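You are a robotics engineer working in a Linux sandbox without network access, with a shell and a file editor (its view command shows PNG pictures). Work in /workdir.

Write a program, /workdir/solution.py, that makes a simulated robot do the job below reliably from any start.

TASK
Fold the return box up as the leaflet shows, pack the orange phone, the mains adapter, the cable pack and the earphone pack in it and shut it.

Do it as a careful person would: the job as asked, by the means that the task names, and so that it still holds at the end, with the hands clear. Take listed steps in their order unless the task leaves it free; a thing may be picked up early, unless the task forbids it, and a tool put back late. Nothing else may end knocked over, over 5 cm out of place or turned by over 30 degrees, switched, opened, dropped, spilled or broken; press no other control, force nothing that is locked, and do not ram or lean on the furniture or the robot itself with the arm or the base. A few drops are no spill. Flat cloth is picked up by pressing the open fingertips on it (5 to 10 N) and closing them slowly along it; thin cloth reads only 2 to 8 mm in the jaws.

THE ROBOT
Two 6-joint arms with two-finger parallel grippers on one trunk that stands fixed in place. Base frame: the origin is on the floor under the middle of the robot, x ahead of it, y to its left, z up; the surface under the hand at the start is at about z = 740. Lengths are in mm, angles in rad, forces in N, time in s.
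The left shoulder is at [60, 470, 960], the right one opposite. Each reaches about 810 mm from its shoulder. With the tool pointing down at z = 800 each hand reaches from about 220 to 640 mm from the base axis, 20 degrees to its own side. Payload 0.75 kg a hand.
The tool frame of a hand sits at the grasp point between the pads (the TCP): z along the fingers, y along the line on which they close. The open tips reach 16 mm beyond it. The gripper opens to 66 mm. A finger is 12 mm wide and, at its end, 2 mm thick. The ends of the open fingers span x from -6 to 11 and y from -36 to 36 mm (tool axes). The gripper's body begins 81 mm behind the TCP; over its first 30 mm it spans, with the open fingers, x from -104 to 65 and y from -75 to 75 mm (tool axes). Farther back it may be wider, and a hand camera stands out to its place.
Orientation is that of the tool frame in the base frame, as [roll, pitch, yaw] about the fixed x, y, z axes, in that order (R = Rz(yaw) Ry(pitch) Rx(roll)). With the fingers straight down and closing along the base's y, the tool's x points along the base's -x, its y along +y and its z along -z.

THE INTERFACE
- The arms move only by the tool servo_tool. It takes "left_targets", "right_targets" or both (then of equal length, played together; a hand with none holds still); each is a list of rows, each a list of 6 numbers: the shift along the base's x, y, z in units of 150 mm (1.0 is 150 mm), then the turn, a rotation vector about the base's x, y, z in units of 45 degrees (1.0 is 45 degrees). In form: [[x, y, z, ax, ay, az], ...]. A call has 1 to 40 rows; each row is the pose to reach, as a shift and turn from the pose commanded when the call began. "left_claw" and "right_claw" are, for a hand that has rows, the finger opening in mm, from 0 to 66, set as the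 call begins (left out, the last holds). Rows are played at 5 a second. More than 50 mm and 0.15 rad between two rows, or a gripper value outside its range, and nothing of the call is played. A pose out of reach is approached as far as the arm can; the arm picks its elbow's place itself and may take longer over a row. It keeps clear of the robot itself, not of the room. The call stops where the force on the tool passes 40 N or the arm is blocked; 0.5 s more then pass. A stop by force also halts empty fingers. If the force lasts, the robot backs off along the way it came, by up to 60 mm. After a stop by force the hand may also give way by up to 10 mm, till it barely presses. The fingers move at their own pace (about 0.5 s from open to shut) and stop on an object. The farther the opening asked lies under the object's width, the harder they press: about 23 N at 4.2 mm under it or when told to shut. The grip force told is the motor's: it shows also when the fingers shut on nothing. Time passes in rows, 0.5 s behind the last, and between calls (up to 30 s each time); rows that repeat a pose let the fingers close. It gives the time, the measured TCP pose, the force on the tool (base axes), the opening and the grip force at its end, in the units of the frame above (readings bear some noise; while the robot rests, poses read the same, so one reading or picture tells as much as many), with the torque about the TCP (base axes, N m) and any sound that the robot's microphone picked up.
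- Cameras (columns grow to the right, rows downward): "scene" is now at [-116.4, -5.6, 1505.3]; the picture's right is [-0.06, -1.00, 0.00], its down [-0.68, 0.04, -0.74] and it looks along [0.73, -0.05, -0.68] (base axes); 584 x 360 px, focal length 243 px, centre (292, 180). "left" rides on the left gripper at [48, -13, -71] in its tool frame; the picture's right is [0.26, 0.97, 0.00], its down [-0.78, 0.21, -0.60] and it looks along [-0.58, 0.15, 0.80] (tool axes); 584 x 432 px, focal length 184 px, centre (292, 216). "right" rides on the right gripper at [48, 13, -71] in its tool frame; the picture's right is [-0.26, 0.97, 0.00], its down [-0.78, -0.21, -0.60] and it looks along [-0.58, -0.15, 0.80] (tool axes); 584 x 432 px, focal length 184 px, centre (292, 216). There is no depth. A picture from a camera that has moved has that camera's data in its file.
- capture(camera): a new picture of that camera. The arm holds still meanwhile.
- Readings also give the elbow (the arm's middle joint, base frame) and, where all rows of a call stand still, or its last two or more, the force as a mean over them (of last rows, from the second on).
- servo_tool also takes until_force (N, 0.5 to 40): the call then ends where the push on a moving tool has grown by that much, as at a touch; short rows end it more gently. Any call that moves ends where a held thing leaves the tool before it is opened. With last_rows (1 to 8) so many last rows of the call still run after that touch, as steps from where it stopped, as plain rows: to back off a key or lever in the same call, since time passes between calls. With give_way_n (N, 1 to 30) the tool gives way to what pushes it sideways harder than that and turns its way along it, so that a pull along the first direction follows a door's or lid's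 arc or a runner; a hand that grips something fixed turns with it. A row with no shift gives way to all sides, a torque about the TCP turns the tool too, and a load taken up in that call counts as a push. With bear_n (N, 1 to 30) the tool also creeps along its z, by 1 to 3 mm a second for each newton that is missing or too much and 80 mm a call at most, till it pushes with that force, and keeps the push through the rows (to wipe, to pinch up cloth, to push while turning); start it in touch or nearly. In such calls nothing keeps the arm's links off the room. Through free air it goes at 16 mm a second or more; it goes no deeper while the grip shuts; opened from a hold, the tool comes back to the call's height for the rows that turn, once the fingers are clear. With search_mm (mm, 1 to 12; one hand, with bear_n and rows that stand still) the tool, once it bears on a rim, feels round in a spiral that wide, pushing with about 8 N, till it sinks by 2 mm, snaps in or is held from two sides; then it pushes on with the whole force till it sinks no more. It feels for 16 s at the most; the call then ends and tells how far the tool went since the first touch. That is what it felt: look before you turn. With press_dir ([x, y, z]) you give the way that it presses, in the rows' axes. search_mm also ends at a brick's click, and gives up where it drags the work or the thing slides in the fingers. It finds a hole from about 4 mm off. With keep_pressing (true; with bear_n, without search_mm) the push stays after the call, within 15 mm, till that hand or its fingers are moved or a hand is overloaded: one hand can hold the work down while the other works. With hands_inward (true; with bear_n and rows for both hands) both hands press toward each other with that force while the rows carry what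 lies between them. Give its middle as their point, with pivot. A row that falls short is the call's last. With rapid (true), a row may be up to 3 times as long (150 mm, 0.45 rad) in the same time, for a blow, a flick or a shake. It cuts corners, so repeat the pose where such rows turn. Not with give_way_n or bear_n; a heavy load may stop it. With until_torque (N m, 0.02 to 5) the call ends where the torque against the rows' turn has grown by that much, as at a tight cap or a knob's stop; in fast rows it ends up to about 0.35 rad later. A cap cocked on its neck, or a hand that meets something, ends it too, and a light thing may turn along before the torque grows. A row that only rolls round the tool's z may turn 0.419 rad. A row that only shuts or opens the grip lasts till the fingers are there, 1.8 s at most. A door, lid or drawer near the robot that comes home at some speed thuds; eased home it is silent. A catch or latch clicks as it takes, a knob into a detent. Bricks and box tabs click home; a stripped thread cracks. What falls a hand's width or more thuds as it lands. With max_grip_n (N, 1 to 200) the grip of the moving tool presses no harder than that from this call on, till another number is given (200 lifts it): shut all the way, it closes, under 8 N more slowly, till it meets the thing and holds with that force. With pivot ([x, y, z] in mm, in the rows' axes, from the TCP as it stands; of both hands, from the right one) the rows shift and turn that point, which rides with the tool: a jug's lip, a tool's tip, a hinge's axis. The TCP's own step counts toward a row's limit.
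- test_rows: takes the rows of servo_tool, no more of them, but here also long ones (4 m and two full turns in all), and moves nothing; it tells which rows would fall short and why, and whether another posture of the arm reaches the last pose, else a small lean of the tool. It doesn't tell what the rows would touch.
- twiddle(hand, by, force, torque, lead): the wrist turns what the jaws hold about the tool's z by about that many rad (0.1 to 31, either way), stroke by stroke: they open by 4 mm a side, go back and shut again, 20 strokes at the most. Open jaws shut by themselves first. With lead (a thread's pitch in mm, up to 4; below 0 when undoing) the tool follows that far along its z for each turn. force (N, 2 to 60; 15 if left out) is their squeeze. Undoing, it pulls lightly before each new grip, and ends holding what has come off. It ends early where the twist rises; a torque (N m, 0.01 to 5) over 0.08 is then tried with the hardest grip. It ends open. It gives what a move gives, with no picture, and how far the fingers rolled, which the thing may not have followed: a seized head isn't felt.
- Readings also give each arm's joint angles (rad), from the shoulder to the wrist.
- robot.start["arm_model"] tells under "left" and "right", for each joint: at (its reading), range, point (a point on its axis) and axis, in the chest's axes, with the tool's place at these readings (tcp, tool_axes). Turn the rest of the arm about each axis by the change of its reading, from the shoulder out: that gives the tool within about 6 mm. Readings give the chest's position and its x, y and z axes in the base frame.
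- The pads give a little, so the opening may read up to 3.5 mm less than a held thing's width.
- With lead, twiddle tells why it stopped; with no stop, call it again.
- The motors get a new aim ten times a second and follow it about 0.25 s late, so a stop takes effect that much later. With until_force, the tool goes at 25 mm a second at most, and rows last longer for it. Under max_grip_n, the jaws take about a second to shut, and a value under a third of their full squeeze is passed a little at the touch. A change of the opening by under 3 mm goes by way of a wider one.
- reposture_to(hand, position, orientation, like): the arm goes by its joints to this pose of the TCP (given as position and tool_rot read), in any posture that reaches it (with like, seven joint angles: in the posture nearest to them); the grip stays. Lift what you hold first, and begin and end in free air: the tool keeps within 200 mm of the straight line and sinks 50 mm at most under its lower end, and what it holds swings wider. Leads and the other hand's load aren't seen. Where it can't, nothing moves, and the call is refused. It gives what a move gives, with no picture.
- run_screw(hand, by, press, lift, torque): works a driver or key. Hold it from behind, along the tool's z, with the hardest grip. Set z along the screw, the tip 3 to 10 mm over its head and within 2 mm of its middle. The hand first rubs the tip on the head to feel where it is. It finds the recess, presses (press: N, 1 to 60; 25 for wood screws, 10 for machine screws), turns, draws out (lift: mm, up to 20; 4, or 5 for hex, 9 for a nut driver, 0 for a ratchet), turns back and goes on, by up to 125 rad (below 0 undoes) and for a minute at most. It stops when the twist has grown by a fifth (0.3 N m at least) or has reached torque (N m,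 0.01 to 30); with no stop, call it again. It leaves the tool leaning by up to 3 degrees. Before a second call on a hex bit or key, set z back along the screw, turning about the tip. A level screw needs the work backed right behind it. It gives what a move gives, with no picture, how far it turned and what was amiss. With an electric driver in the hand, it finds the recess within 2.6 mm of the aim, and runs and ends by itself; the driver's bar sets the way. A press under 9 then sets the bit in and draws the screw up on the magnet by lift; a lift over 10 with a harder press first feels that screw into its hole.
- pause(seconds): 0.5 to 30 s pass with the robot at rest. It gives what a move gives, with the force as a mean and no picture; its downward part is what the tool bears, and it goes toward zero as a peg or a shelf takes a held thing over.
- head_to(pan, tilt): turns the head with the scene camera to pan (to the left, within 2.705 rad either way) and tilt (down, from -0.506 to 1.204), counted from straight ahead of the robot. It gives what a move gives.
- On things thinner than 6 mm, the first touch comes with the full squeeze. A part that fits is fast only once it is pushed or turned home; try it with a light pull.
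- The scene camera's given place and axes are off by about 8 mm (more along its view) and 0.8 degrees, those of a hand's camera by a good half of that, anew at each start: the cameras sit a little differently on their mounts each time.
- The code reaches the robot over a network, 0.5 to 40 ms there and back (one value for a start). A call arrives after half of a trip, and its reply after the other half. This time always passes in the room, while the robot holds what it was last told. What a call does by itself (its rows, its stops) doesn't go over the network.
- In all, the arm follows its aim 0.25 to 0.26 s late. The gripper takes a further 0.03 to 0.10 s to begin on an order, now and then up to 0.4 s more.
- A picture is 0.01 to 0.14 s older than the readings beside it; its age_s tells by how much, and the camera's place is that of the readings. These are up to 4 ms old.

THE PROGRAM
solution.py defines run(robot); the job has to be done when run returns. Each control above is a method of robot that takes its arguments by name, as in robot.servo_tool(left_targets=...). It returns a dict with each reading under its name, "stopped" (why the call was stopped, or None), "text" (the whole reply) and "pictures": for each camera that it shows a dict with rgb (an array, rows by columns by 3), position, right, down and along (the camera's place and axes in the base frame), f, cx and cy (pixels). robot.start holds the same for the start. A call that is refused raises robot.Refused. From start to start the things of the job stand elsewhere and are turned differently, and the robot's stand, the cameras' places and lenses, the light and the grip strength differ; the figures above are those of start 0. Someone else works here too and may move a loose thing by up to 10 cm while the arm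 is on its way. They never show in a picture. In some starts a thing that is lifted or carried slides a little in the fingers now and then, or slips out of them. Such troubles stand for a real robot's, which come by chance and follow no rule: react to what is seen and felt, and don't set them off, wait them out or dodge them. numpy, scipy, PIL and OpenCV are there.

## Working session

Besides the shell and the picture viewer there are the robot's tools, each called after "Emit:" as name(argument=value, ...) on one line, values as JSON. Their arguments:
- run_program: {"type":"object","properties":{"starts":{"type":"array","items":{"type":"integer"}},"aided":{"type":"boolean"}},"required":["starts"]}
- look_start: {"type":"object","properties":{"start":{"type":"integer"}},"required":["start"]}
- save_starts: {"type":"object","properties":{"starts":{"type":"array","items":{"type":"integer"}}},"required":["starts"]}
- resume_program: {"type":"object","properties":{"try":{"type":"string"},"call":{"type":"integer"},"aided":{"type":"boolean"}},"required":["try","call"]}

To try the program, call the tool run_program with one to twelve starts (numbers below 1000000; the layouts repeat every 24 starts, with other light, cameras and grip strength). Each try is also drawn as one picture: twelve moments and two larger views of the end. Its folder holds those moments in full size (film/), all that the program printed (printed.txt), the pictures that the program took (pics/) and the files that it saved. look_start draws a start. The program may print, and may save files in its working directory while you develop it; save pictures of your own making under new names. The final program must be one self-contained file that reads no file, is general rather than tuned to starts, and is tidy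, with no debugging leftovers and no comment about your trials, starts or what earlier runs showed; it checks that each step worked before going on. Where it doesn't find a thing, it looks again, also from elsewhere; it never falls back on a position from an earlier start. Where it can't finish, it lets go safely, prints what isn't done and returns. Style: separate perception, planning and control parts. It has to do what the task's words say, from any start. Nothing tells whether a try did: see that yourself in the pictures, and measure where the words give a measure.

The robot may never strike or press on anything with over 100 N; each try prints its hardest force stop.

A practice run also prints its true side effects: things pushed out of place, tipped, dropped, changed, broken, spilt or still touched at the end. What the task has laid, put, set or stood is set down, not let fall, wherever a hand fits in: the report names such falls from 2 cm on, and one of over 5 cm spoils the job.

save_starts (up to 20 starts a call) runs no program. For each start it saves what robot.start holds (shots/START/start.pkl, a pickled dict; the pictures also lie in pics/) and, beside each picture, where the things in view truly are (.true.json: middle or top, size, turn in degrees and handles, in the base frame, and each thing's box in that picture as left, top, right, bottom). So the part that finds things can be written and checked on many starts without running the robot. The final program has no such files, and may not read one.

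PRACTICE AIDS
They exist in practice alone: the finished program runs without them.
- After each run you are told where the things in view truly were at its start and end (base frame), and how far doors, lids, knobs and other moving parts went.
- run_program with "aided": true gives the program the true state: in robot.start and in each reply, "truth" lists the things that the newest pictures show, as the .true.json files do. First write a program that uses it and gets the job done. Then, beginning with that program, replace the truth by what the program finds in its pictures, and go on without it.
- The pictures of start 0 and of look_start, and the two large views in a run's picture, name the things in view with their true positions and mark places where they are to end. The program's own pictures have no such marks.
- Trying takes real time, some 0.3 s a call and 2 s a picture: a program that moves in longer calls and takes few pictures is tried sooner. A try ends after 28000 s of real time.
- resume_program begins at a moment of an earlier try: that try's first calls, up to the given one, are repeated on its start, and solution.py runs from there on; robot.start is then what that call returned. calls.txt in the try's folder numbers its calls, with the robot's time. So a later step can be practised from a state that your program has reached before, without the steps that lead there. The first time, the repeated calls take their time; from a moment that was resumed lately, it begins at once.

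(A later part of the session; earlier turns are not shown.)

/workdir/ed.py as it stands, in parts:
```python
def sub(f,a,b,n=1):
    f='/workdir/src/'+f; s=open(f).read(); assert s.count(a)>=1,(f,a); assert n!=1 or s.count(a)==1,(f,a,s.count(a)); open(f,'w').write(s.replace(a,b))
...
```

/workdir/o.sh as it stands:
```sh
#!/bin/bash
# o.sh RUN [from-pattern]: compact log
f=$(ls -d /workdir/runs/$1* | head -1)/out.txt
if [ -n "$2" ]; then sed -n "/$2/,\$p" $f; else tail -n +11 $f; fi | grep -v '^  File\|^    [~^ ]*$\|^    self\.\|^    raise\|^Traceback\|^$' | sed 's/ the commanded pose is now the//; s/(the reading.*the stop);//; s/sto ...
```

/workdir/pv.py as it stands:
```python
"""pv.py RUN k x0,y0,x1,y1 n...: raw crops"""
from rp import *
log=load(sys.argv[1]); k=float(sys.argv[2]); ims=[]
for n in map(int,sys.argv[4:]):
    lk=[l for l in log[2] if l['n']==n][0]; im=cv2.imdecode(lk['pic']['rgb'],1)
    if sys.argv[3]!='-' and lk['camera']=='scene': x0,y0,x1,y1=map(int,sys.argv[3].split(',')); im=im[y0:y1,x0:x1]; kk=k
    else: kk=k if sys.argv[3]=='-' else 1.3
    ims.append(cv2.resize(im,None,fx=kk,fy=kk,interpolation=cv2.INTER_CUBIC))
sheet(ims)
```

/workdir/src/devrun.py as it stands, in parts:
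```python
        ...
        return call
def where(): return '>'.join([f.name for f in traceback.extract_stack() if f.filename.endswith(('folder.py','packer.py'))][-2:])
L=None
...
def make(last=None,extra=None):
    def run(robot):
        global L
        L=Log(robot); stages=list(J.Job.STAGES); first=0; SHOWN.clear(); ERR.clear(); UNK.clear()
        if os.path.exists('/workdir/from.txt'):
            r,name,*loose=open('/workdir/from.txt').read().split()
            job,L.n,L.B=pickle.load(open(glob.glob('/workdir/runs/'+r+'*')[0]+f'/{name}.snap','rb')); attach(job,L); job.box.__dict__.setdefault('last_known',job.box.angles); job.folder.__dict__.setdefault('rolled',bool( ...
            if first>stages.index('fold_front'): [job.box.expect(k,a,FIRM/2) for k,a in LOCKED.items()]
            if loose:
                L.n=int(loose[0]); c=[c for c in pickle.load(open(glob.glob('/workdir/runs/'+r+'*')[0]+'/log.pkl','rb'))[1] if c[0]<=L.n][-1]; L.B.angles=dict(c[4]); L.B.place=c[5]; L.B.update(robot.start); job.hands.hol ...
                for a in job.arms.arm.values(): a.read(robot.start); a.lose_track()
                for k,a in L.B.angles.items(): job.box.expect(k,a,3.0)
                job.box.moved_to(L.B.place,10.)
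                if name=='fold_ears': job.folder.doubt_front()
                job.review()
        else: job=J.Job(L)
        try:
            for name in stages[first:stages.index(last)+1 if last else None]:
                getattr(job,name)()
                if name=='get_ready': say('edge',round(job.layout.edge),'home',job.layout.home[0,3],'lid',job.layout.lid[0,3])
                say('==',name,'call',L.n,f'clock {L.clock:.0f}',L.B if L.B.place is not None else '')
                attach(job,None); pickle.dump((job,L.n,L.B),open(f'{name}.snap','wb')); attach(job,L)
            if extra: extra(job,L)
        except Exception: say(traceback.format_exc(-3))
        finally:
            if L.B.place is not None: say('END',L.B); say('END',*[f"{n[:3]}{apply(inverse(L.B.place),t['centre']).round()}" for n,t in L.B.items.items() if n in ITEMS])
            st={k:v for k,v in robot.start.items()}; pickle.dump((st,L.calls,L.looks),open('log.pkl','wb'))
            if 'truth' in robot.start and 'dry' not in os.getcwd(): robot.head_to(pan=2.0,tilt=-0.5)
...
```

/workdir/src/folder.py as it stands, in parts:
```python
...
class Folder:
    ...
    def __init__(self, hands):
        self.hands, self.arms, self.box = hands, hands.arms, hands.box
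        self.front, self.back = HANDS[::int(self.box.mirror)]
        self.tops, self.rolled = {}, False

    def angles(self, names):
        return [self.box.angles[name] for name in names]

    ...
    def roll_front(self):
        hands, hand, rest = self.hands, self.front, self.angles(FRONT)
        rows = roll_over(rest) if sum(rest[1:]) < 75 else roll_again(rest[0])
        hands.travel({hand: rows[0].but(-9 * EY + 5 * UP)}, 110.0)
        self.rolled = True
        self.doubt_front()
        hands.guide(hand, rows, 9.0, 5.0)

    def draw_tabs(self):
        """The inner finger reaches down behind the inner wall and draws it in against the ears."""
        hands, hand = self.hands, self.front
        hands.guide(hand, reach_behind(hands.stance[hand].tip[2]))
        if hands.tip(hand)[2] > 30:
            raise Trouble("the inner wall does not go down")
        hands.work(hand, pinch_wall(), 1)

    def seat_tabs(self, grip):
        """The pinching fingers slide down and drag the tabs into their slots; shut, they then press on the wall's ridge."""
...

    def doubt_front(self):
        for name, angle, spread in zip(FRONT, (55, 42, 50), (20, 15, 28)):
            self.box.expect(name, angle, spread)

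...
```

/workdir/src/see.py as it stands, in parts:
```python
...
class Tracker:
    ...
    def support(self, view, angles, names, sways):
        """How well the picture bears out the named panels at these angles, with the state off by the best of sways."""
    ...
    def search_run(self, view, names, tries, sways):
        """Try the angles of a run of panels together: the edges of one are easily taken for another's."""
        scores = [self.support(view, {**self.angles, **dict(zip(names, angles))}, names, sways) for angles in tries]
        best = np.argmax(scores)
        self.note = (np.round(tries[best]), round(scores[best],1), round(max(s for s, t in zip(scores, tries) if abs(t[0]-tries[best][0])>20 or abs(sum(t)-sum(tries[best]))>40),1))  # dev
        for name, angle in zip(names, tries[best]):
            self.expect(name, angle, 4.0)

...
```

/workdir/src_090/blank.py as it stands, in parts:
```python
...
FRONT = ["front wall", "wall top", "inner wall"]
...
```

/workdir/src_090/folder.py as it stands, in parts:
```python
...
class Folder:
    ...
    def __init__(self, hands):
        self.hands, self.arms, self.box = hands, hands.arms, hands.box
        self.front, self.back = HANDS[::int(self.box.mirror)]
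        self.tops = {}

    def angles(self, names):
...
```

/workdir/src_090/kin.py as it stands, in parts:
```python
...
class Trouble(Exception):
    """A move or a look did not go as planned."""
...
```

```bash
cd /workdir && cat runs/094*/out.txt | cut -c1-150; echo "090_start153 fold_ears 414" > from.txt
```

```text
  374s 320/0.95 e-3,1,0.4 FW51:49 WT55:57 IW63:5 NS87?:87 NFE86?:86~3 NBE88?:86 FS87?:90 FFE90?:95 FBE90?:91 
- lock the front wall @374
  387l 190/0.93 e-6,-1,0.2 WT54:48 IW63:14 see_front
  !! Trouble while trying to lock the front wall: the inner wall does not go down
  421s 248/0.99 e-5,1,0.3 WT56:53~3 IW52:57~3 NS85?:86 FS81?:84 
- lock the front wall @421
  434l 182/0.95 e-6,-1,0.1 IW52:17 see_front
  !! Trouble while trying to lock the front wall: the inner wall does not go down
  469s 245/0.98 e-6,4,0.3 IW51?:51~3 
- lock the front wall @469
  481l 187/0.94 e-5,-1,0.2 WT57:47 IW51:14 NBE88:90 see_front
  !! Trouble while trying to lock the front wall: the inner wall does not go down
  515s 244/0.98 e-5,2,0.4 WT57:52~3 IW47?:55~3 
- lock the front wall @515
  528l 183/0.96 e-6,1,0.2 IW47:11 see_front
  !! Trouble while trying to lock the front wall: the inner wall does not go down
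  562s 248/0.98 e-7,3,0.3 IW49?:56~3 FFE90?:99 
Traceback (most recent call last):
  File "/workdir/src/job.py", line 115, in fold_front
    self.step("lock the front wall", lambda count: self.folder.clicks() and not self.short(["front wall"], 80),
    ~~~~~~~~~^^^^^^^^^^^^^^^^^^^^^^^^^^^^^^^^^^^^^^^^^^^^^^^^^^^^^^^^^^^^^^^^^^^^^^^^^^^^^^^^^^^^^^^^^^^^^^^^^^
  File "/workdir/src/devrun.py", line 49, in step
    return _step(s,task,done,w,*a,**k)
  File "/workdir/src/job.py", line 42, in step
    raise Unfinished(f"could not {task}")
job.Unfinished: could not lock the front wall

END [450 -17 177.2] FW51? WT57 IW49? NS85? NFE85? NBE88 FS82? FFE90? FBE91?
END ora[-113. -328.    6.] mai[ 125. -328.   10.] cab[-217.  307.    8.] ear[ 90. 364.   8.]
```

Emit:
resume_program(try="090_start153", call=414, aided=true)

```text
start 153: the program ran to its end; ended at 737 s after 112 calls; force stops 0; side effects: none; picture: runs/095_start153/film.png
truly, at the start (base frame, mm): return box middle [463.0, -105.0, 741.0], turned 2.0 degrees; orange phone middle [497.0, 301.0, 748.0], turned 38.0 degrees; return box inside top [463.0, -103.0, 743.0], turned 2.0 degrees; mains adapter middle [315.0, 342.0, 751.0], turned 132.0 degrees; cable pack middle [650.0, -376.0, 750.0], turned 33.0 degrees; earphone pack middle [321.0, -376.0, 749.0], turned -45.0 degrees; return box left front ear middle [343.0, -209.0, 741.0], turned to -0.0 degrees (shut 90.0, open 0.0); return box left side middle [340.0, -109.0, 741.0], turned to 0.0 degrees (shut 90.0, open 0.0); return box left lid wing middle [343.0, 87.0, 741.0], turned to 0.0 degrees (shut 90.0, open 0.0); return box front wall middle [467.0, -203.0, 741.0], turned to -0.0 degrees (shut 90.0, open 0.0); return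 box wall top middle [468.0, -231.0, 741.0], turned to -0.0 degrees (shut 90.0, open 0.0); return box left back ear middle [336.0, -11.0, 741.0], turned to 0.0 degrees (shut 90.0, open 0.0); return box inner wall middle [469.0, -258.0, 741.0], turned to -0.0 degrees (shut 90.0, open 0.0); return box lid middle [456.0, 88.0, 741.0], turned to 0.0 degrees (shut 90.0, open 0.0); return box back wall middle [460.0, -6.0, 741.0], turned to -0.0 degrees (shut 90.0, open 0.0); return box lid flap middle [453.0, 177.0, 741.0], turned to 0.0 degrees (shut 90.0, open 0.0)
truly, at the end (base frame, mm): return box middle [438.0, 49.0, 741.0], turned 1.0 degrees; orange phone middle [569.0, 360.0, 748.0], turned 38.0 degrees; return box inside top [438.0, 50.0, 743.0], turned 1.0 degrees; mains adapter middle [307.0, 356.0, 751.0], turned 133.0 degrees; cable pack middle [650.0, -376.0, 750.0], turned 33.0 degrees; earphone pack middle [321.0, -376.0, 749.0], turned -45.0 degrees; white plug middle [310.0, 463.0, 744.0], turned 0.0 degrees; blue plug middle [400.0, 478.0, 744.0], turned 0.0 degrees; return box lid flap middle [431.0, 330.0, 742.0], turned to 0.1 degrees (shut 90.0, open 0.0); return box left lid wing middle [320.0, 241.0, 742.0], turned to 0.1 degrees (shut 90.0, open 0.0); return box lid middle [433.0, 241.0, 742.0], turned to -0.0 degrees (shut 90.0, open 0.0); black plug middle [355.0, 675.0, 745.0], turned 0.0 degrees; return box left back ear middle [364.0, 118.0, 766.0], turned to 88.6 degrees (shut 90.0, open 0.0); return box back wall middle [435.0, 147.0, 742.0], turned to 0.0 degrees (shut 90.0, open 0.0); return box right back ear middle [508.0, 121.0, 766.0], turned to 90.7 degrees (shut 90.0, open 0.0); return box left side middle [338.0, 46.0, 766.0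], turned to 89.1 degrees (shut 90.0, open 0.0)
truly, parts that move: return box left front ear turns from 90 (shut) to 0 (open) degrees: -0 at the start, -0 to 107.8 on the way, 89.6 at the end; return box left side turns from 90 (shut) to 0 (open) degrees: 0 at the start, 0 to 92 on the way, 89.1 at the end; return box left lid wing turns from 90 (shut) to 0 (open) degrees: 0 at the start, 0 to 0.1 on the way, 0.1 at the end; return box front wall turns from 90 (shut) to 0 (open) degrees: -0 at the start, -0 to 91.7 on the way, 89.4 at the end; return box wall top turns from 90 (shut) to 0 (open) degrees: -0 at the start, -0 to 98.4 on the way, 87.3 at the end; return box left back ear turns from 90 (shut) to 0 (open) degrees: 0 at the start, 0 to 88.7 on the way, 88.6 at the end; return box inner wall turns from 90 (shut) to 0 (open) degrees: -0 at the start, -0 to 108 on the way, 91.9 at the end; return box lid turns from 90 (shut) to 0 (open) degrees: 0 at the start, -0.1 to 0 on the way, -0 at the end
```

```bash
cd /workdir && cat runs/095*/out.txt | cut -c1-150
```

```text
  416s 307/0.97 e10,4,0.3 FW59?:56 WT37?:61 IW6?:11~3 NS78?:72 NFE88?:85 NBE89:88 FS78?:83 FFE88?:87~3 FBE91:89 
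- lock the front wall @416
  433r 72/0.96 e7,5,-0.3 NS85:84 square_side
  436r 214/0.97 e6,4,0.5 WT37:34 IW6:4 see_front
  !468 STOP stopped in row 1 (right hand): the held thing left the tool; the commanded pose is now the fold_front>draw_tabs
  !471 STOP stopped in row 1 (right hand): the held thing left the tool; the commanded pose is now the fold_front>draw_tabs
  !473 heard click, click fold_front>seat_tabs
  !475 STOP stopped in row 4 (right hand): the held thing left the tool; the commanded pose is now the fold_front>seat_tabs
  486s 227/0.93 e7,3,0.3 FW90?:90~8 WT83?:84 IW96?:96 NS89?:87 FS89?:94 
- lock the front wall @486
  498r 158/0.97 e7,4,0.5 FW90:89 IW96:76~4 see_front
  !509 STOP stopped in row 1 (right hand): the held thing left the tool; the commanded pose is now the fold_front>draw_tabs
  !514 STOP stopped in row 5 (right hand): the held thing left the tool; the commanded pose is now the fold_front>seat_tabs
  525s 327/0.89 e7,2,0.3 WT87?:85 IW92?:97 
== fold_front call 525 clock 734 [438 49 1.5] FW89? WT87? IW92? NS89? NFE90? NBE89 FS89? FFE90? FBE91
END [438 49 1.5] FW89? WT87? IW92? NS89? NFE90? NBE89 FS89? FFE90? FBE91
END ora[-139.  307.    6.] mai[123. 310.  10.] cab[-201. -430.    8.] ear[ 128. -422.    8.]
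```

```bash
cd /workdir && python rp.py 094 387 434 && cp v/a.png v/b.png && python pv.py 094 2 - 387 434 && python -c "
import cv2,numpy as np
a,b=cv2.imread('v/a.png'),cv2.imread('v/b.png'); im=np.vstack([a,b]); cv2.imwrite('v/a.png',cv2.resize(im,None,fx=.72,fy=.72,interpolation=cv2.INTER_AREA))"
```

```text
387 True 190 0.93 (array([50, 52, 16]), 54.4, 44.7) [426 -2 177.2] FW51 WT54 IW63 NS87 NFE86 NBE88 FS87 FFE90? FBE90
    {'FW': (50, 1), 'WT': (48, 2), 'IW': (15, 3), 'NS': (87, 1), 'NFE': (85, 2), 'NBE': (89, 2), 'FS': (90, 2), 'FFE': (92, 2), 'FBE': (91, 3)}
434 True 182 0.95 (array([50, 52, 16]), 56.4, 47.7) [433 -2 178.0] FW51 WT56 IW52 NS85 NFE84 NBE88 FS81 FFE90? FBE91
    {'FW': (50, 1), 'WT': (50, 2), 'IW': (17, 3), 'NS': (85, 1), 'NFE': (85, 2), 'NBE': (89, 2), 'FS': (84, 2), 'FFE': (95, 2), 'FBE': (92, 3)}
```

View /workdir/v/a.png

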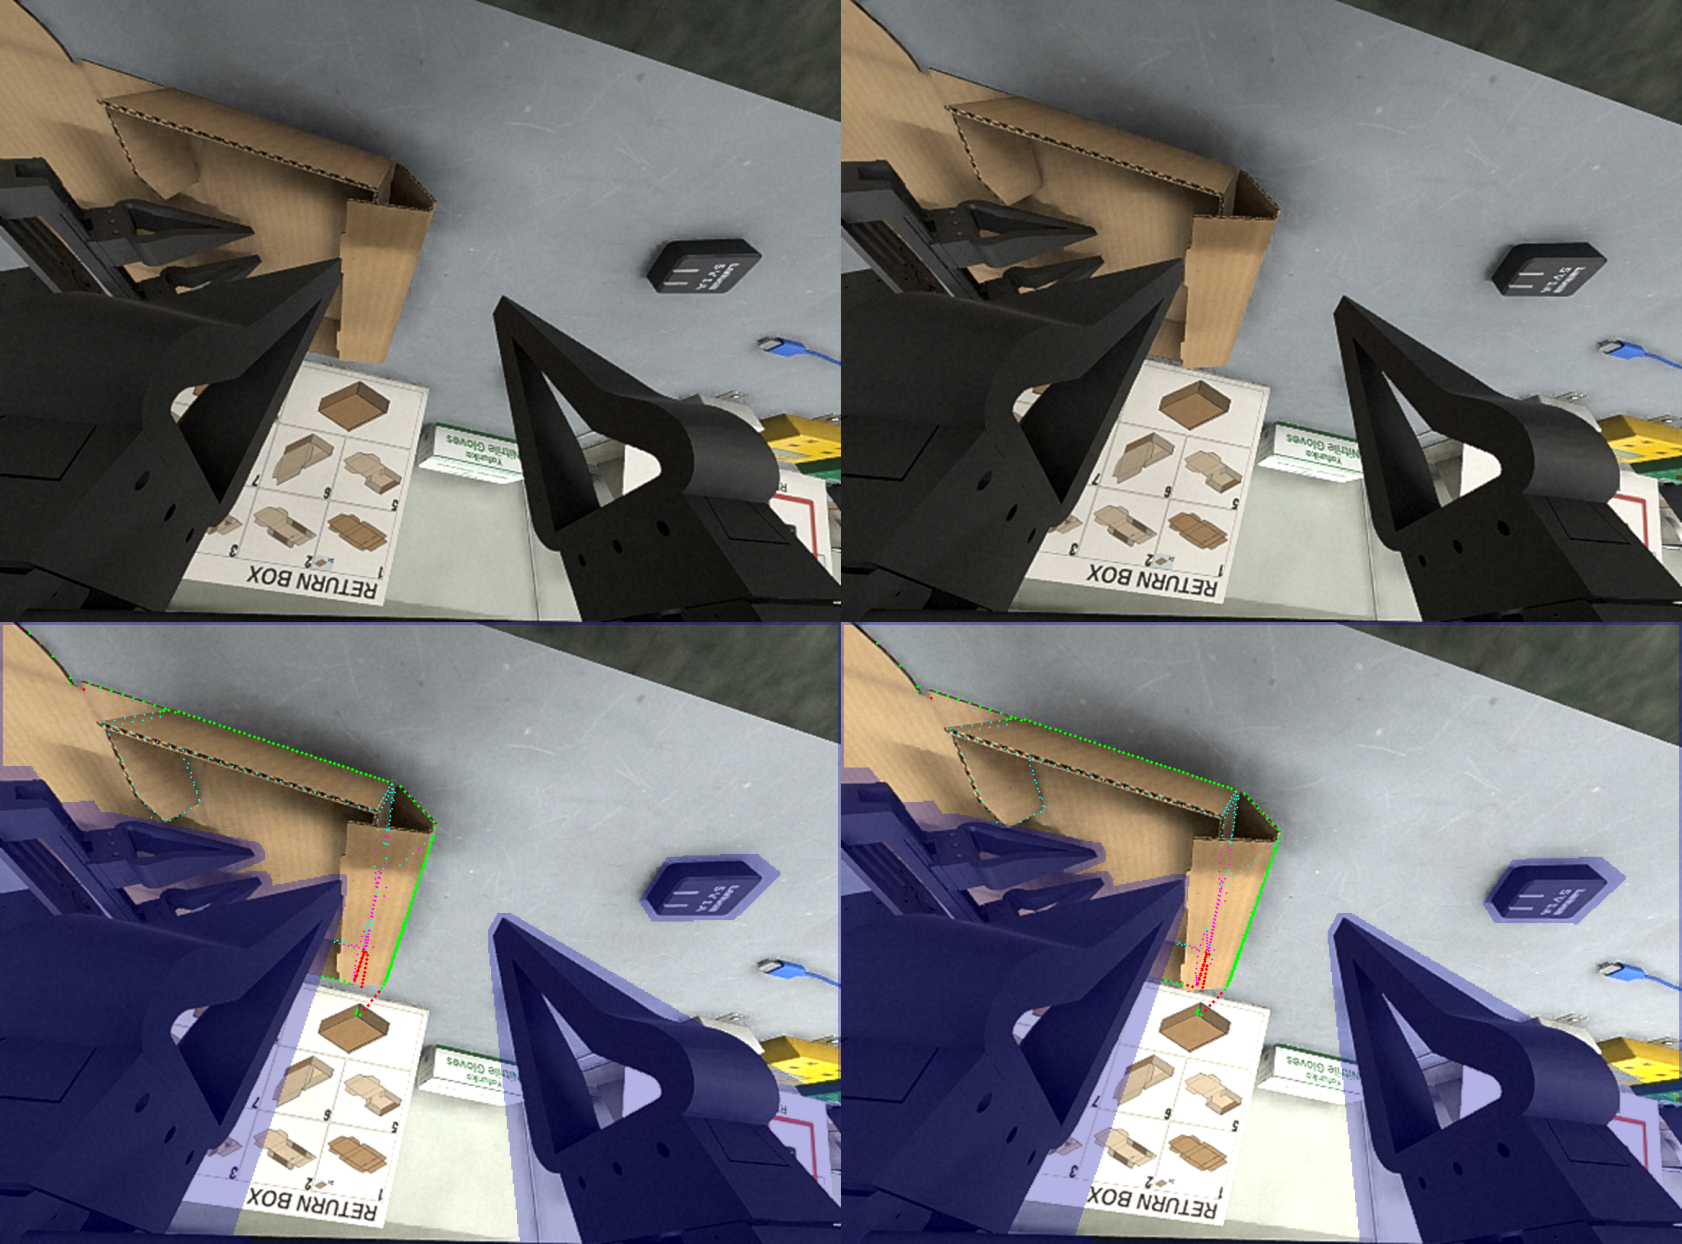

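```bash
cd /workdir && python - <<'E'
from ed import *
sub('see.py','''        scores = [self.support(view, {**self.angles, **dict(zip(names, angles))}, names, sways) for angles in tries]
''','''        expected, spreads = np.array([(self.angles[name], self.spread(name)) for name in names]).T
        tries = [angles for angles in tries if (np.abs(angles - expected) < 3.2 * spreads).all()] or [expected]
        scores = [self.support(view, {**self.angles, **dict(zip(names, angles))}, names, sways) for angles in tries]
''')
sub('see.py',"round(max(s for s, t in zip(scores, tries) if abs(t[0]-tries[best][0])>20 or abs(sum(t)-sum(tries[best]))>40),1))","round(max([0]+[s for s, t in zip(scores, tries) if abs(t[0]-tries[best][0])>20 or abs(sum(t)-sum(tries[best]))>40]),1))")
sub('folder.py','''    def doubt_front(self):
        for name, angle, spread in zip(FRONT, (55, 42, 50), (20, 15, 28)):
''','''    def doubt_front(self):
        for name, angle, spread in zip(FRONT, (55, 50, self.rolled), (20, 15, 11)):
''')
sub('folder.py','''        self.rolled = True
        self.doubt_front()
''','''        self.rolled = max(self.rolled, rest[2], 5.0)
        self.doubt_front()
''')
sub('folder.py','''            raise Trouble("the inner wall does not go down")
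''','''            raise Trouble("the inner wall does not go down")
        self.rolled = 75.0
        self.doubt_front()
''')
sub('folder.py','self.tops, self.rolled = {}, False','self.tops = {}\n        self.rolled = 0.0       # about how far the inner wall\'s crease has been bent')
sub('devrun.py',"job.folder.__dict__.setdefault('rolled',bool(loose));","job.folder.rolled=float(loose[1]) if loose[1:] else 0.0;")
E
echo "090_start155 fold_ears 372 75" > from.txt
```

```text
(no output)
```

Emit:
resume_program(try="090_start155", call=372, aided=true)

```text
start 155: the program ran to its end; ended at 627 s after 64 calls; force stops 0; side effects: none; picture: runs/096_start155/film.png
truly, at the start (base frame, mm): return box middle [390.0, 17.0, 741.0], turned 173.0 degrees; orange phone middle [579.0, 305.0, 748.0], turned -56.0 degrees; return box inside top [390.0, 15.0, 743.0], turned 173.0 degrees; mains adapter middle [341.0, 317.0, 751.0], turned 19.0 degrees; cable pack middle [651.0, -335.0, 750.0], turned -58.0 degrees; earphone pack middle [342.0, -376.0, 749.0], turned 55.0 degrees; return box back wall middle [378.0, -82.0, 741.0], turned to -0.0 degrees (shut 90.0, open 0.0); return box lid middle [368.0, -174.0, 741.0], turned to -0.0 degrees (shut 90.0, open 0.0); return box right lid wing middle [255.0, -164.0, 741.0], turned to 0.0 degrees (shut 90.0, open 0.0); return box right back ear middle [256.0, -67.0, 741.0], turned to 0.0 degrees (shut 90.0, open 0.0); return box front wall middle [401.0, 115.0, 741.0], turned to -0.0 degrees (shut 90.0, open 0.0); return box right front ear middle [279.0, 130.0, 741.0], turned to -0.0 degrees (shut 90.0, open 0.0); return box wall top middle [405.0, 142.0, 741.0], turned to -0.0 degrees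 (shut 90.0, open 0.0); return box inner wall middle [408.0, 170.0, 741.0], turned to -0.0 degrees (shut 90.0, open 0.0); return box lid flap middle [357.0, -263.0, 741.0], turned to 0.0 degrees (shut 90.0, open 0.0); return box right side middle [267.0, 31.0, 741.0], turned to 0.0 degrees (shut 90.0, open 0.0)
truly, at the end (base frame, mm): return box middle [427.0, 2.0, 741.0], turned 178.0 degrees; return box inside top [427.0, 1.0, 743.0], turned 178.0 degrees; mains adapter middle [341.0, 317.0, 751.0], turned 19.0 degrees; cable pack middle [651.0, -335.0, 750.0], turned -58.0 degrees; earphone pack middle [342.0, -376.0, 749.0], turned 55.0 degrees; blue plug middle [400.0, 478.0, 744.0], turned 0.0 degrees; return box lid flap middle [415.0, -279.0, 742.0], turned to 0.3 degrees (shut 90.0, open 0.0); return box right lid wing middle [306.0, -188.0, 742.0], turned to 0.1 degrees (shut 90.0, open 0.0); return box lid middle [419.0, -190.0, 742.0], turned to -0.0 degrees (shut 90.0, open 0.0); return box left lid wing middle [532.0, -198.0, 742.0], turned to 0.1 degrees (shut 90.0, open 0.0); return box wall top middle [430.0, 73.0, 791.0], turned to 80.6 degrees (shut 90.0, open 0.0); return box right front ear middle [360.0, 76.0, 767.0], turned to 89.6 degrees (shut 90.0, open 0.0); return box back wall middle [423.0, -96.0, 742.0], turned to 0.0 degrees (shut 90.0, open 0.0); return box front wall middle [430.0, 77.0, 766.0], turned to 89.5 degrees (shut 90.0, open 0.0); return box right back ear middle [352.0, -66.0, 767.0], turned to 88.4 degrees (shut 90.0, open 0.0); return box inner wall middle [430.0, 69.0, 768.0], turned to 98.4 degrees (shut 90.0, open 0.0)
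truly, parts that move: return box back wall turns from 90 (shut) to 0 (open) degrees: -0 at the start, -0 to 0.6 on the way, 0 at the end; return box lid turns from 90 (shut) to 0 (open) degrees: -0 at the start, -0.3 to -0 on the way, -0 at the end; return box right lid wing turns from 90 (shut) to 0 (open) degrees: 0 at the start, 0 to 0.1 on the way, 0.1 at the end; return box right back ear turns from 90 (shut) to 0 (open) degrees: 0 at the start, 0 to 88.5 on the way, 88.4 at the end; return box front wall turns from 90 (shut) to 0 (open) degrees: -0 at the start, -0 to 90.7 on the way, 89.5 at the end; return box right front ear turns from 90 (shut) to 0 (open) degrees: -0 at the start, -0 to 93.7 on the way, 89.6 at the end; return box wall top turns from 90 (shut) to 0 (open) degrees: -0 at the start, -0 to 80.6 on the way, 80.6 at the end; return box inner wall turns from 90 (shut) to 0 (open) degrees: -0 at the start, -0 to 110 on the way, 98.4 at the end
```

```bash
cd /workdir && cat runs/096*/out.txt | cut -c1-150; ./o.sh 090_start154 "== raise_back"; ./o.sh 090_start151 "pack the mains"
```

```text
  374s 246/0.98 e-4,1,0.5 FW51?:50 WT55:56~3 IW63:59~3 NS87?:87 NFE86:86~3 NBE88?:86 FS87?:90 FFE90?:90~3 FBE90?:90 
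- lock the front wall @374
  388l 116/0.98 e-6,-1,0.0 WT54:51 IW63:67 see_front
  !417 STOP stopped in row 1 (left hand): the held thing left the tool; the commanded pose is now the  fold_front>draw_tabs
  !421 STOP stopped in row 1 (left hand): the held thing left the tool; the commanded pose is now the  fold_front>draw_tabs
  !430 heard click, click seat_tabs>press_ridge
  435s 334/0.90 e-6,2,0.1 FW90?:90 WT81:87 IW98?:99 NFE90:87 
== fold_front call 435 clock 624 [427 2 177.6] FW90? WT81 IW98? NS89? NFE90 NBE88? FS89? FFE90? FBE90?
END [427 2 177.6] FW90? WT81 IW98? NS89? NFE90 NBE88? FS89? FFE90? FBE90?
END ora[-139. -309.    6.] mai[  99. -311.   10.] cab[-238.  327.    8.] ear[ 69. 381.   8.]
== raise_back call 819 clock 1189 [379 1 181.6] FW89 WT84 IW95? BW41 lid6 flap68 NS89? NFE90? NBE91 nw101 FS89? FFE90? FBE90? fw101
- slide the box @819
  822l 84/0.83 e-1,-5,-0.7 grip_wall
  829s 307/0.98 e1,-8,-0.1 
    item mains s [295, 336, 751] t0 e10,-864,35 [0.73, 0.5, 0.92]
- pack the earphone pack @829
  831r 0/0.00 none e0,-8,-0.3 flap68:71 pick
    item earph r [437, -399, 749] t0 e-10,-7,-1 [1.27, 1.27]
  833r 0/0.00 none e0,-8,-0.3 pick
    item earph r [437, -399, 749] t0 e-10,-7,-2 [1.36, 1.36]
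  838r 38/0.89 e-1,-7,-0.5 regauge
    held earph guess [419, 38, 838] t5 e-3,-10,-1 z840 slid 0.0
  846s 303/0.98 e-0,-8,-0.2 
    item mains s [295, 336, 751] t0 e8,-863,35 [0.73, 0.93, 0.47, 0.44]
    item mains s [295, 336, 751] t0 e8,-863,35 [0.73, 0.93, 0.47, 0.44]
- pack the cable pack @846
  848r 0/0.00 none e-1,-8,-0.1 pick
    item cable r [611, -362, 750] t0 e-9,-10,-1 [1.22, 1.22]
  850r 0/0.00 none e-1,-8,-0.1 pick
    item cable r [611, -362, 750] t0 e-9,-10,-1 [1.37, 1.37]
  855r 73/0.96 e-1,-8,-0.7 regauge
    held cable guess [401, -37, 841] t0 e-4,-9,-1 z840 slid 0.0
  863s 304/0.98 e-2,-8,-0.2 
    item mains s [295, 336, 751] t0 e7,-863,35 [0.73, 0.9, 0.47, 0.54]
    item mains s [295, 336, 751] t0 e7,-863,35 [0.73, 0.9, 0.47, 0.54]
- pack the orange phone @863
  865l 83/0.96 e-2,-9,-0.3 pick
    item orang l [400, 316, 748] t0 e3,-7,-1 [1.27, 1.27]
  867l 45/0.93 e-1,-9,-0.3 pick
    item orang l [400, 316, 748] t0 e3,-7,-0 [1.24, 1.24]
  872l 29/1.00 e-2,-8,-0.4 flap68?:75 regauge
    held orang guess [347, -17, 837] t0 e-2,-4,-0 z836 slid 0.0
  880s 302/0.97 e1,-9,-0.6 lid6?:8~3 nw101:106 
    item mains s [295, 336, 751] t0 e8,-863,46 [0.77, 0.93, 0.57]
    item mains s [295, 336, 751] t0 e8,-863,46 [0.77, 0.93, 0.57]
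- pack the mains adapter @880
  882r 0/0.00 none e1,-9,-0.6 pick
    item mains r NOT FOUND 
    item mains r NOT FOUND [0.43]
  !! pack the mains adapter: the mains adapter is not where it was
  888s 302/0.97 e-0,-9,-0.4 fw101?:107~4 
    item mains s [295, 336, 751] t0 e7,-864,35 [0.74, 0.93, 0.43]
- pack the mains adapter @888
  890r 0/0.00 none e-0,-9,-0.4 pick
    item mains r NOT FOUND [0.54]
    item mains r NOT FOUND [0.47, 0.53, 0.36]
  !! pack the mains adapter: the mains adapter is not where it was
  896s 302/0.97 e-1,-9,-0.3 
    item mains s [295, 336, 751] t0 e7,-864,35 [0.76, 0.9, 0.6]
- pack the mains adapter @896
  898r 0/0.00 none e-1,-9,-0.3 pick
    item mains r NOT FOUND [0.53]
    item mains r NOT FOUND [0.53, 0.35, 0.34]
  !! pack the mains adapter: the mains adapter is not where it was
  904s 302/0.97 e-1,-9,-0.3 fw101?:111~3 
    item mains s [295, 336, 751] t0 e7,-864,35 [0.75, 0.97, 0.42]
- pack the mains adapter @904
  906r 0/0.00 none e-1,-9,-0.3 pick
    item mains r NOT FOUND [0.52]
    item mains r NOT FOUND [0.29, 0.52, 0.32]
  !! pack the mains adapter: the mains adapter is not where it was
  912s 302/0.97 e-1,-9,-0.3 FBE89:87~3 
    item mains s [295, 336, 751] t0 e5,-861,47 [0.76, 0.94]
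- pack the mains adapter @912
  914r 0/0.00 none e-1,-9,-0.3 pick
    item mains r NOT FOUND 
    item mains r NOT FOUND [0.55, 0.45]
  !! pack the mains adapter: the mains adapter is not where it was
  920s 302/0.97 e-1,-9,-0.3 fw101?:116~3 
    item mains s [295, 336, 751] t0 e6,-862,47 [0.75, 0.91, 0.66]
- pack the mains adapter @920
  922r 0/0.00 none e-1,-9,-0.3 pick
    item mains r NOT FOUND [0.54]
    item mains r NOT FOUND [0.5, 0.53, 0.47]
  !! pack the mains adapter: the mains adapter is not where it was
  928s 302/0.97 e-1,-9,-0.3 
    item mains s [295, 336, 751] t0 e6,-864,36 [0.76, 0.95, 0.51]
    return _step(s,task,done,w,*a,**k)
job.Unfinished: could not pack the mains adapter
END [371 9 257.9] FW89? WT84? IW96? BW40? lid6? flap68? NS89 NFE90? NBE91 nw101 FS89 FFE90? FBE89 fw101?
END ora[ 32. -18.  10.] mai[-304. -143.   10.] cab[42. 43. 12.] ear[-43.  37.  10.]
- pack the mains adapter @698
  700l 22/0.91 e-4,-1,0.2 lid6?:7~4 pick
    item mains l [336, 292, 751] t0 e-6,-0,-0 [1.1, 1.1]
  702l 0/0.00 none e-4,-1,0.2 pick
    item mains l [336, 292, 751] t0 e-8,-2,1 [0.99, 0.99]
  707l 133/0.92 e-4,-0,-0.1 regauge
    held mains guess [369, 57, 841] t1 e-5,5,1 z841 slid 0.0
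  715s 305/0.97 e-4,-2,0.3 
    item mains s [369, 59, 754] t0 e-104,-626,49 [0.68, 0.45, 0.92]
- pack the mains adapter @715
  717r 0/0.00 none e-4,-2,0.3 pick
    item mains r NOT FOUND 
    item mains r NOT FOUND 
  !! pack the mains adapter: the mains adapter is not where it was
  723s 305/0.97 e-5,-2,0.4 
    item mains s [369, 59, 754] t0 e-106,-624,49 [0.68, 0.43, 0.91]
- pack the mains adapter @723
  725r 0/0.00 none e-5,-2,0.4 pick
    item mains r NOT FOUND 
    item mains r NOT FOUND 
  !! pack the mains adapter: the mains adapter is not where it was
  731s 305/0.97 e-6,-2,0.4 
    item mains s [369, 59, 754] t0 e-106,-625,49 [0.63, 0.69, 0.49, 0.93]
- pack the mains adapter @731
  733r 0/0.00 none e-6,-2,0.4 pick
    item mains r NOT FOUND 
    item mains r NOT FOUND 
  !! pack the mains adapter: the mains adapter is not where it was
  739s 305/0.97 e-6,-2,0.4 fw100:113~3 
- slide the box @739
  742l 70/0.83 e-6,-2,-0.1 grip_wall
  749s 369/0.80 e-5,1,-0.3 BW40:37 NBE89?:85 fw100:105 
== pack call 749 clock 1145 [384 -1 180.8] FW90 WT82 IW97? BW40 lid6 flap64 NS89? NFE90? NBE89? nw101 FS89? FFE90? FBE89? fw100
- shut the box @749
  752l 231/0.79 e-6,-1,-0.5 bring_lid
  770l 54/1.00 e-7,2,-0.4 BW90:91 lid62:61 tuck_flap
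  778l 55/1.00 e-7,-1,-0.0 flap64:64 tuck_flap
  795s 356/0.87 e-5,1,-0.2 BW88:84 lid94?:95 flap85:87 FS90?:89 FBE90?:84 
  798l 232/0.77 e-5,-1,0.2 inspect_lid
  801s 356/0.88 e-5,0,-0.1 
== shut call 801 clock 1230 [383 1 181.7] FW90 WT82 IW97 BW88? lid94? flap85 NS90? NFE90? NBE90? nw100? FS90? FFE90? FBE90? fw100?
END [383 1 181.7] FW90 WT82 IW97 BW88? lid94? flap85 NS90? NFE90? NBE90? nw100? FS90? FFE90? FBE90? fw100?
END ora[ 28. -16.  10.] mai[-53. -20.  12.] cab[44. 44. 12.] ear[-37.  38.  10.]
```

```bash
cd /workdir && rm -f from.txt; cat ti6.py; python pv.py 090_start154 1.5 - 829 882 && cp v/a.png v/b.png && python pv.py 090_start151 1.5 - 715 717 && python -c "
import cv2,numpy as np
a,b=cv2.imread('v/b.png'),cv2.imread('v/a.png'); im=np.vstack([a,b]); cv2.imwrite('v/a.png',im)"
```

```text
"""ti6.py TAG@n:item ... hand views with the mark map, true and best outlines"""
import sys
src=open('ti4.py').read(); exec(src[:src.index('def cases')])
ims=[]
for a in sys.argv[1:]:
    tag,nm=a.split(':'); r,n=tag.split('@'); e,v,lk=setup(load(r.replace('_','_start')),int(n)); e.box.loosen(.5); e.box.update(v); its=lk['true'].items
    name=[k for k in ITEMS if k[:3]==nm][0]; t=its[name]; floor=TABLE_Z+3*(t['centre'][2]-ITEMS[name][2]/2>742)
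    fit=ItemFit(v,name,floor,np.linalg.norm(np.array(t['centre'])-v.pose[:3,3])); c=e.items[name][:2,3] if name in e.items else np.array(t['centre'][:2])
    s,spot=fit.best(c,21.); print(a,t['centre'],'prior',c,'best',round(s,2),spot,np.round(fit.marked(spot),2))
    im=np.clip((v.rgb/255.)**.6*300,0,255).astype('u1'); m=np.dstack([fit.mark*255,v.robot*90,fit.body*120]).astype('u1')
    px,nr=fit.rims(spot[None])
    for p in px.reshape(-1,2): cv2.circle(im,tuple(p.round().astype(int)),1,(0,255,0),-1); cv2.circle(m,tuple(p.round().astype(int)),1,(0,255,0),-1)
    ims.append(np.vstack([im[40:400,90:500],m[40:400,90:500]]))
sheet(ims,cols=5)
```

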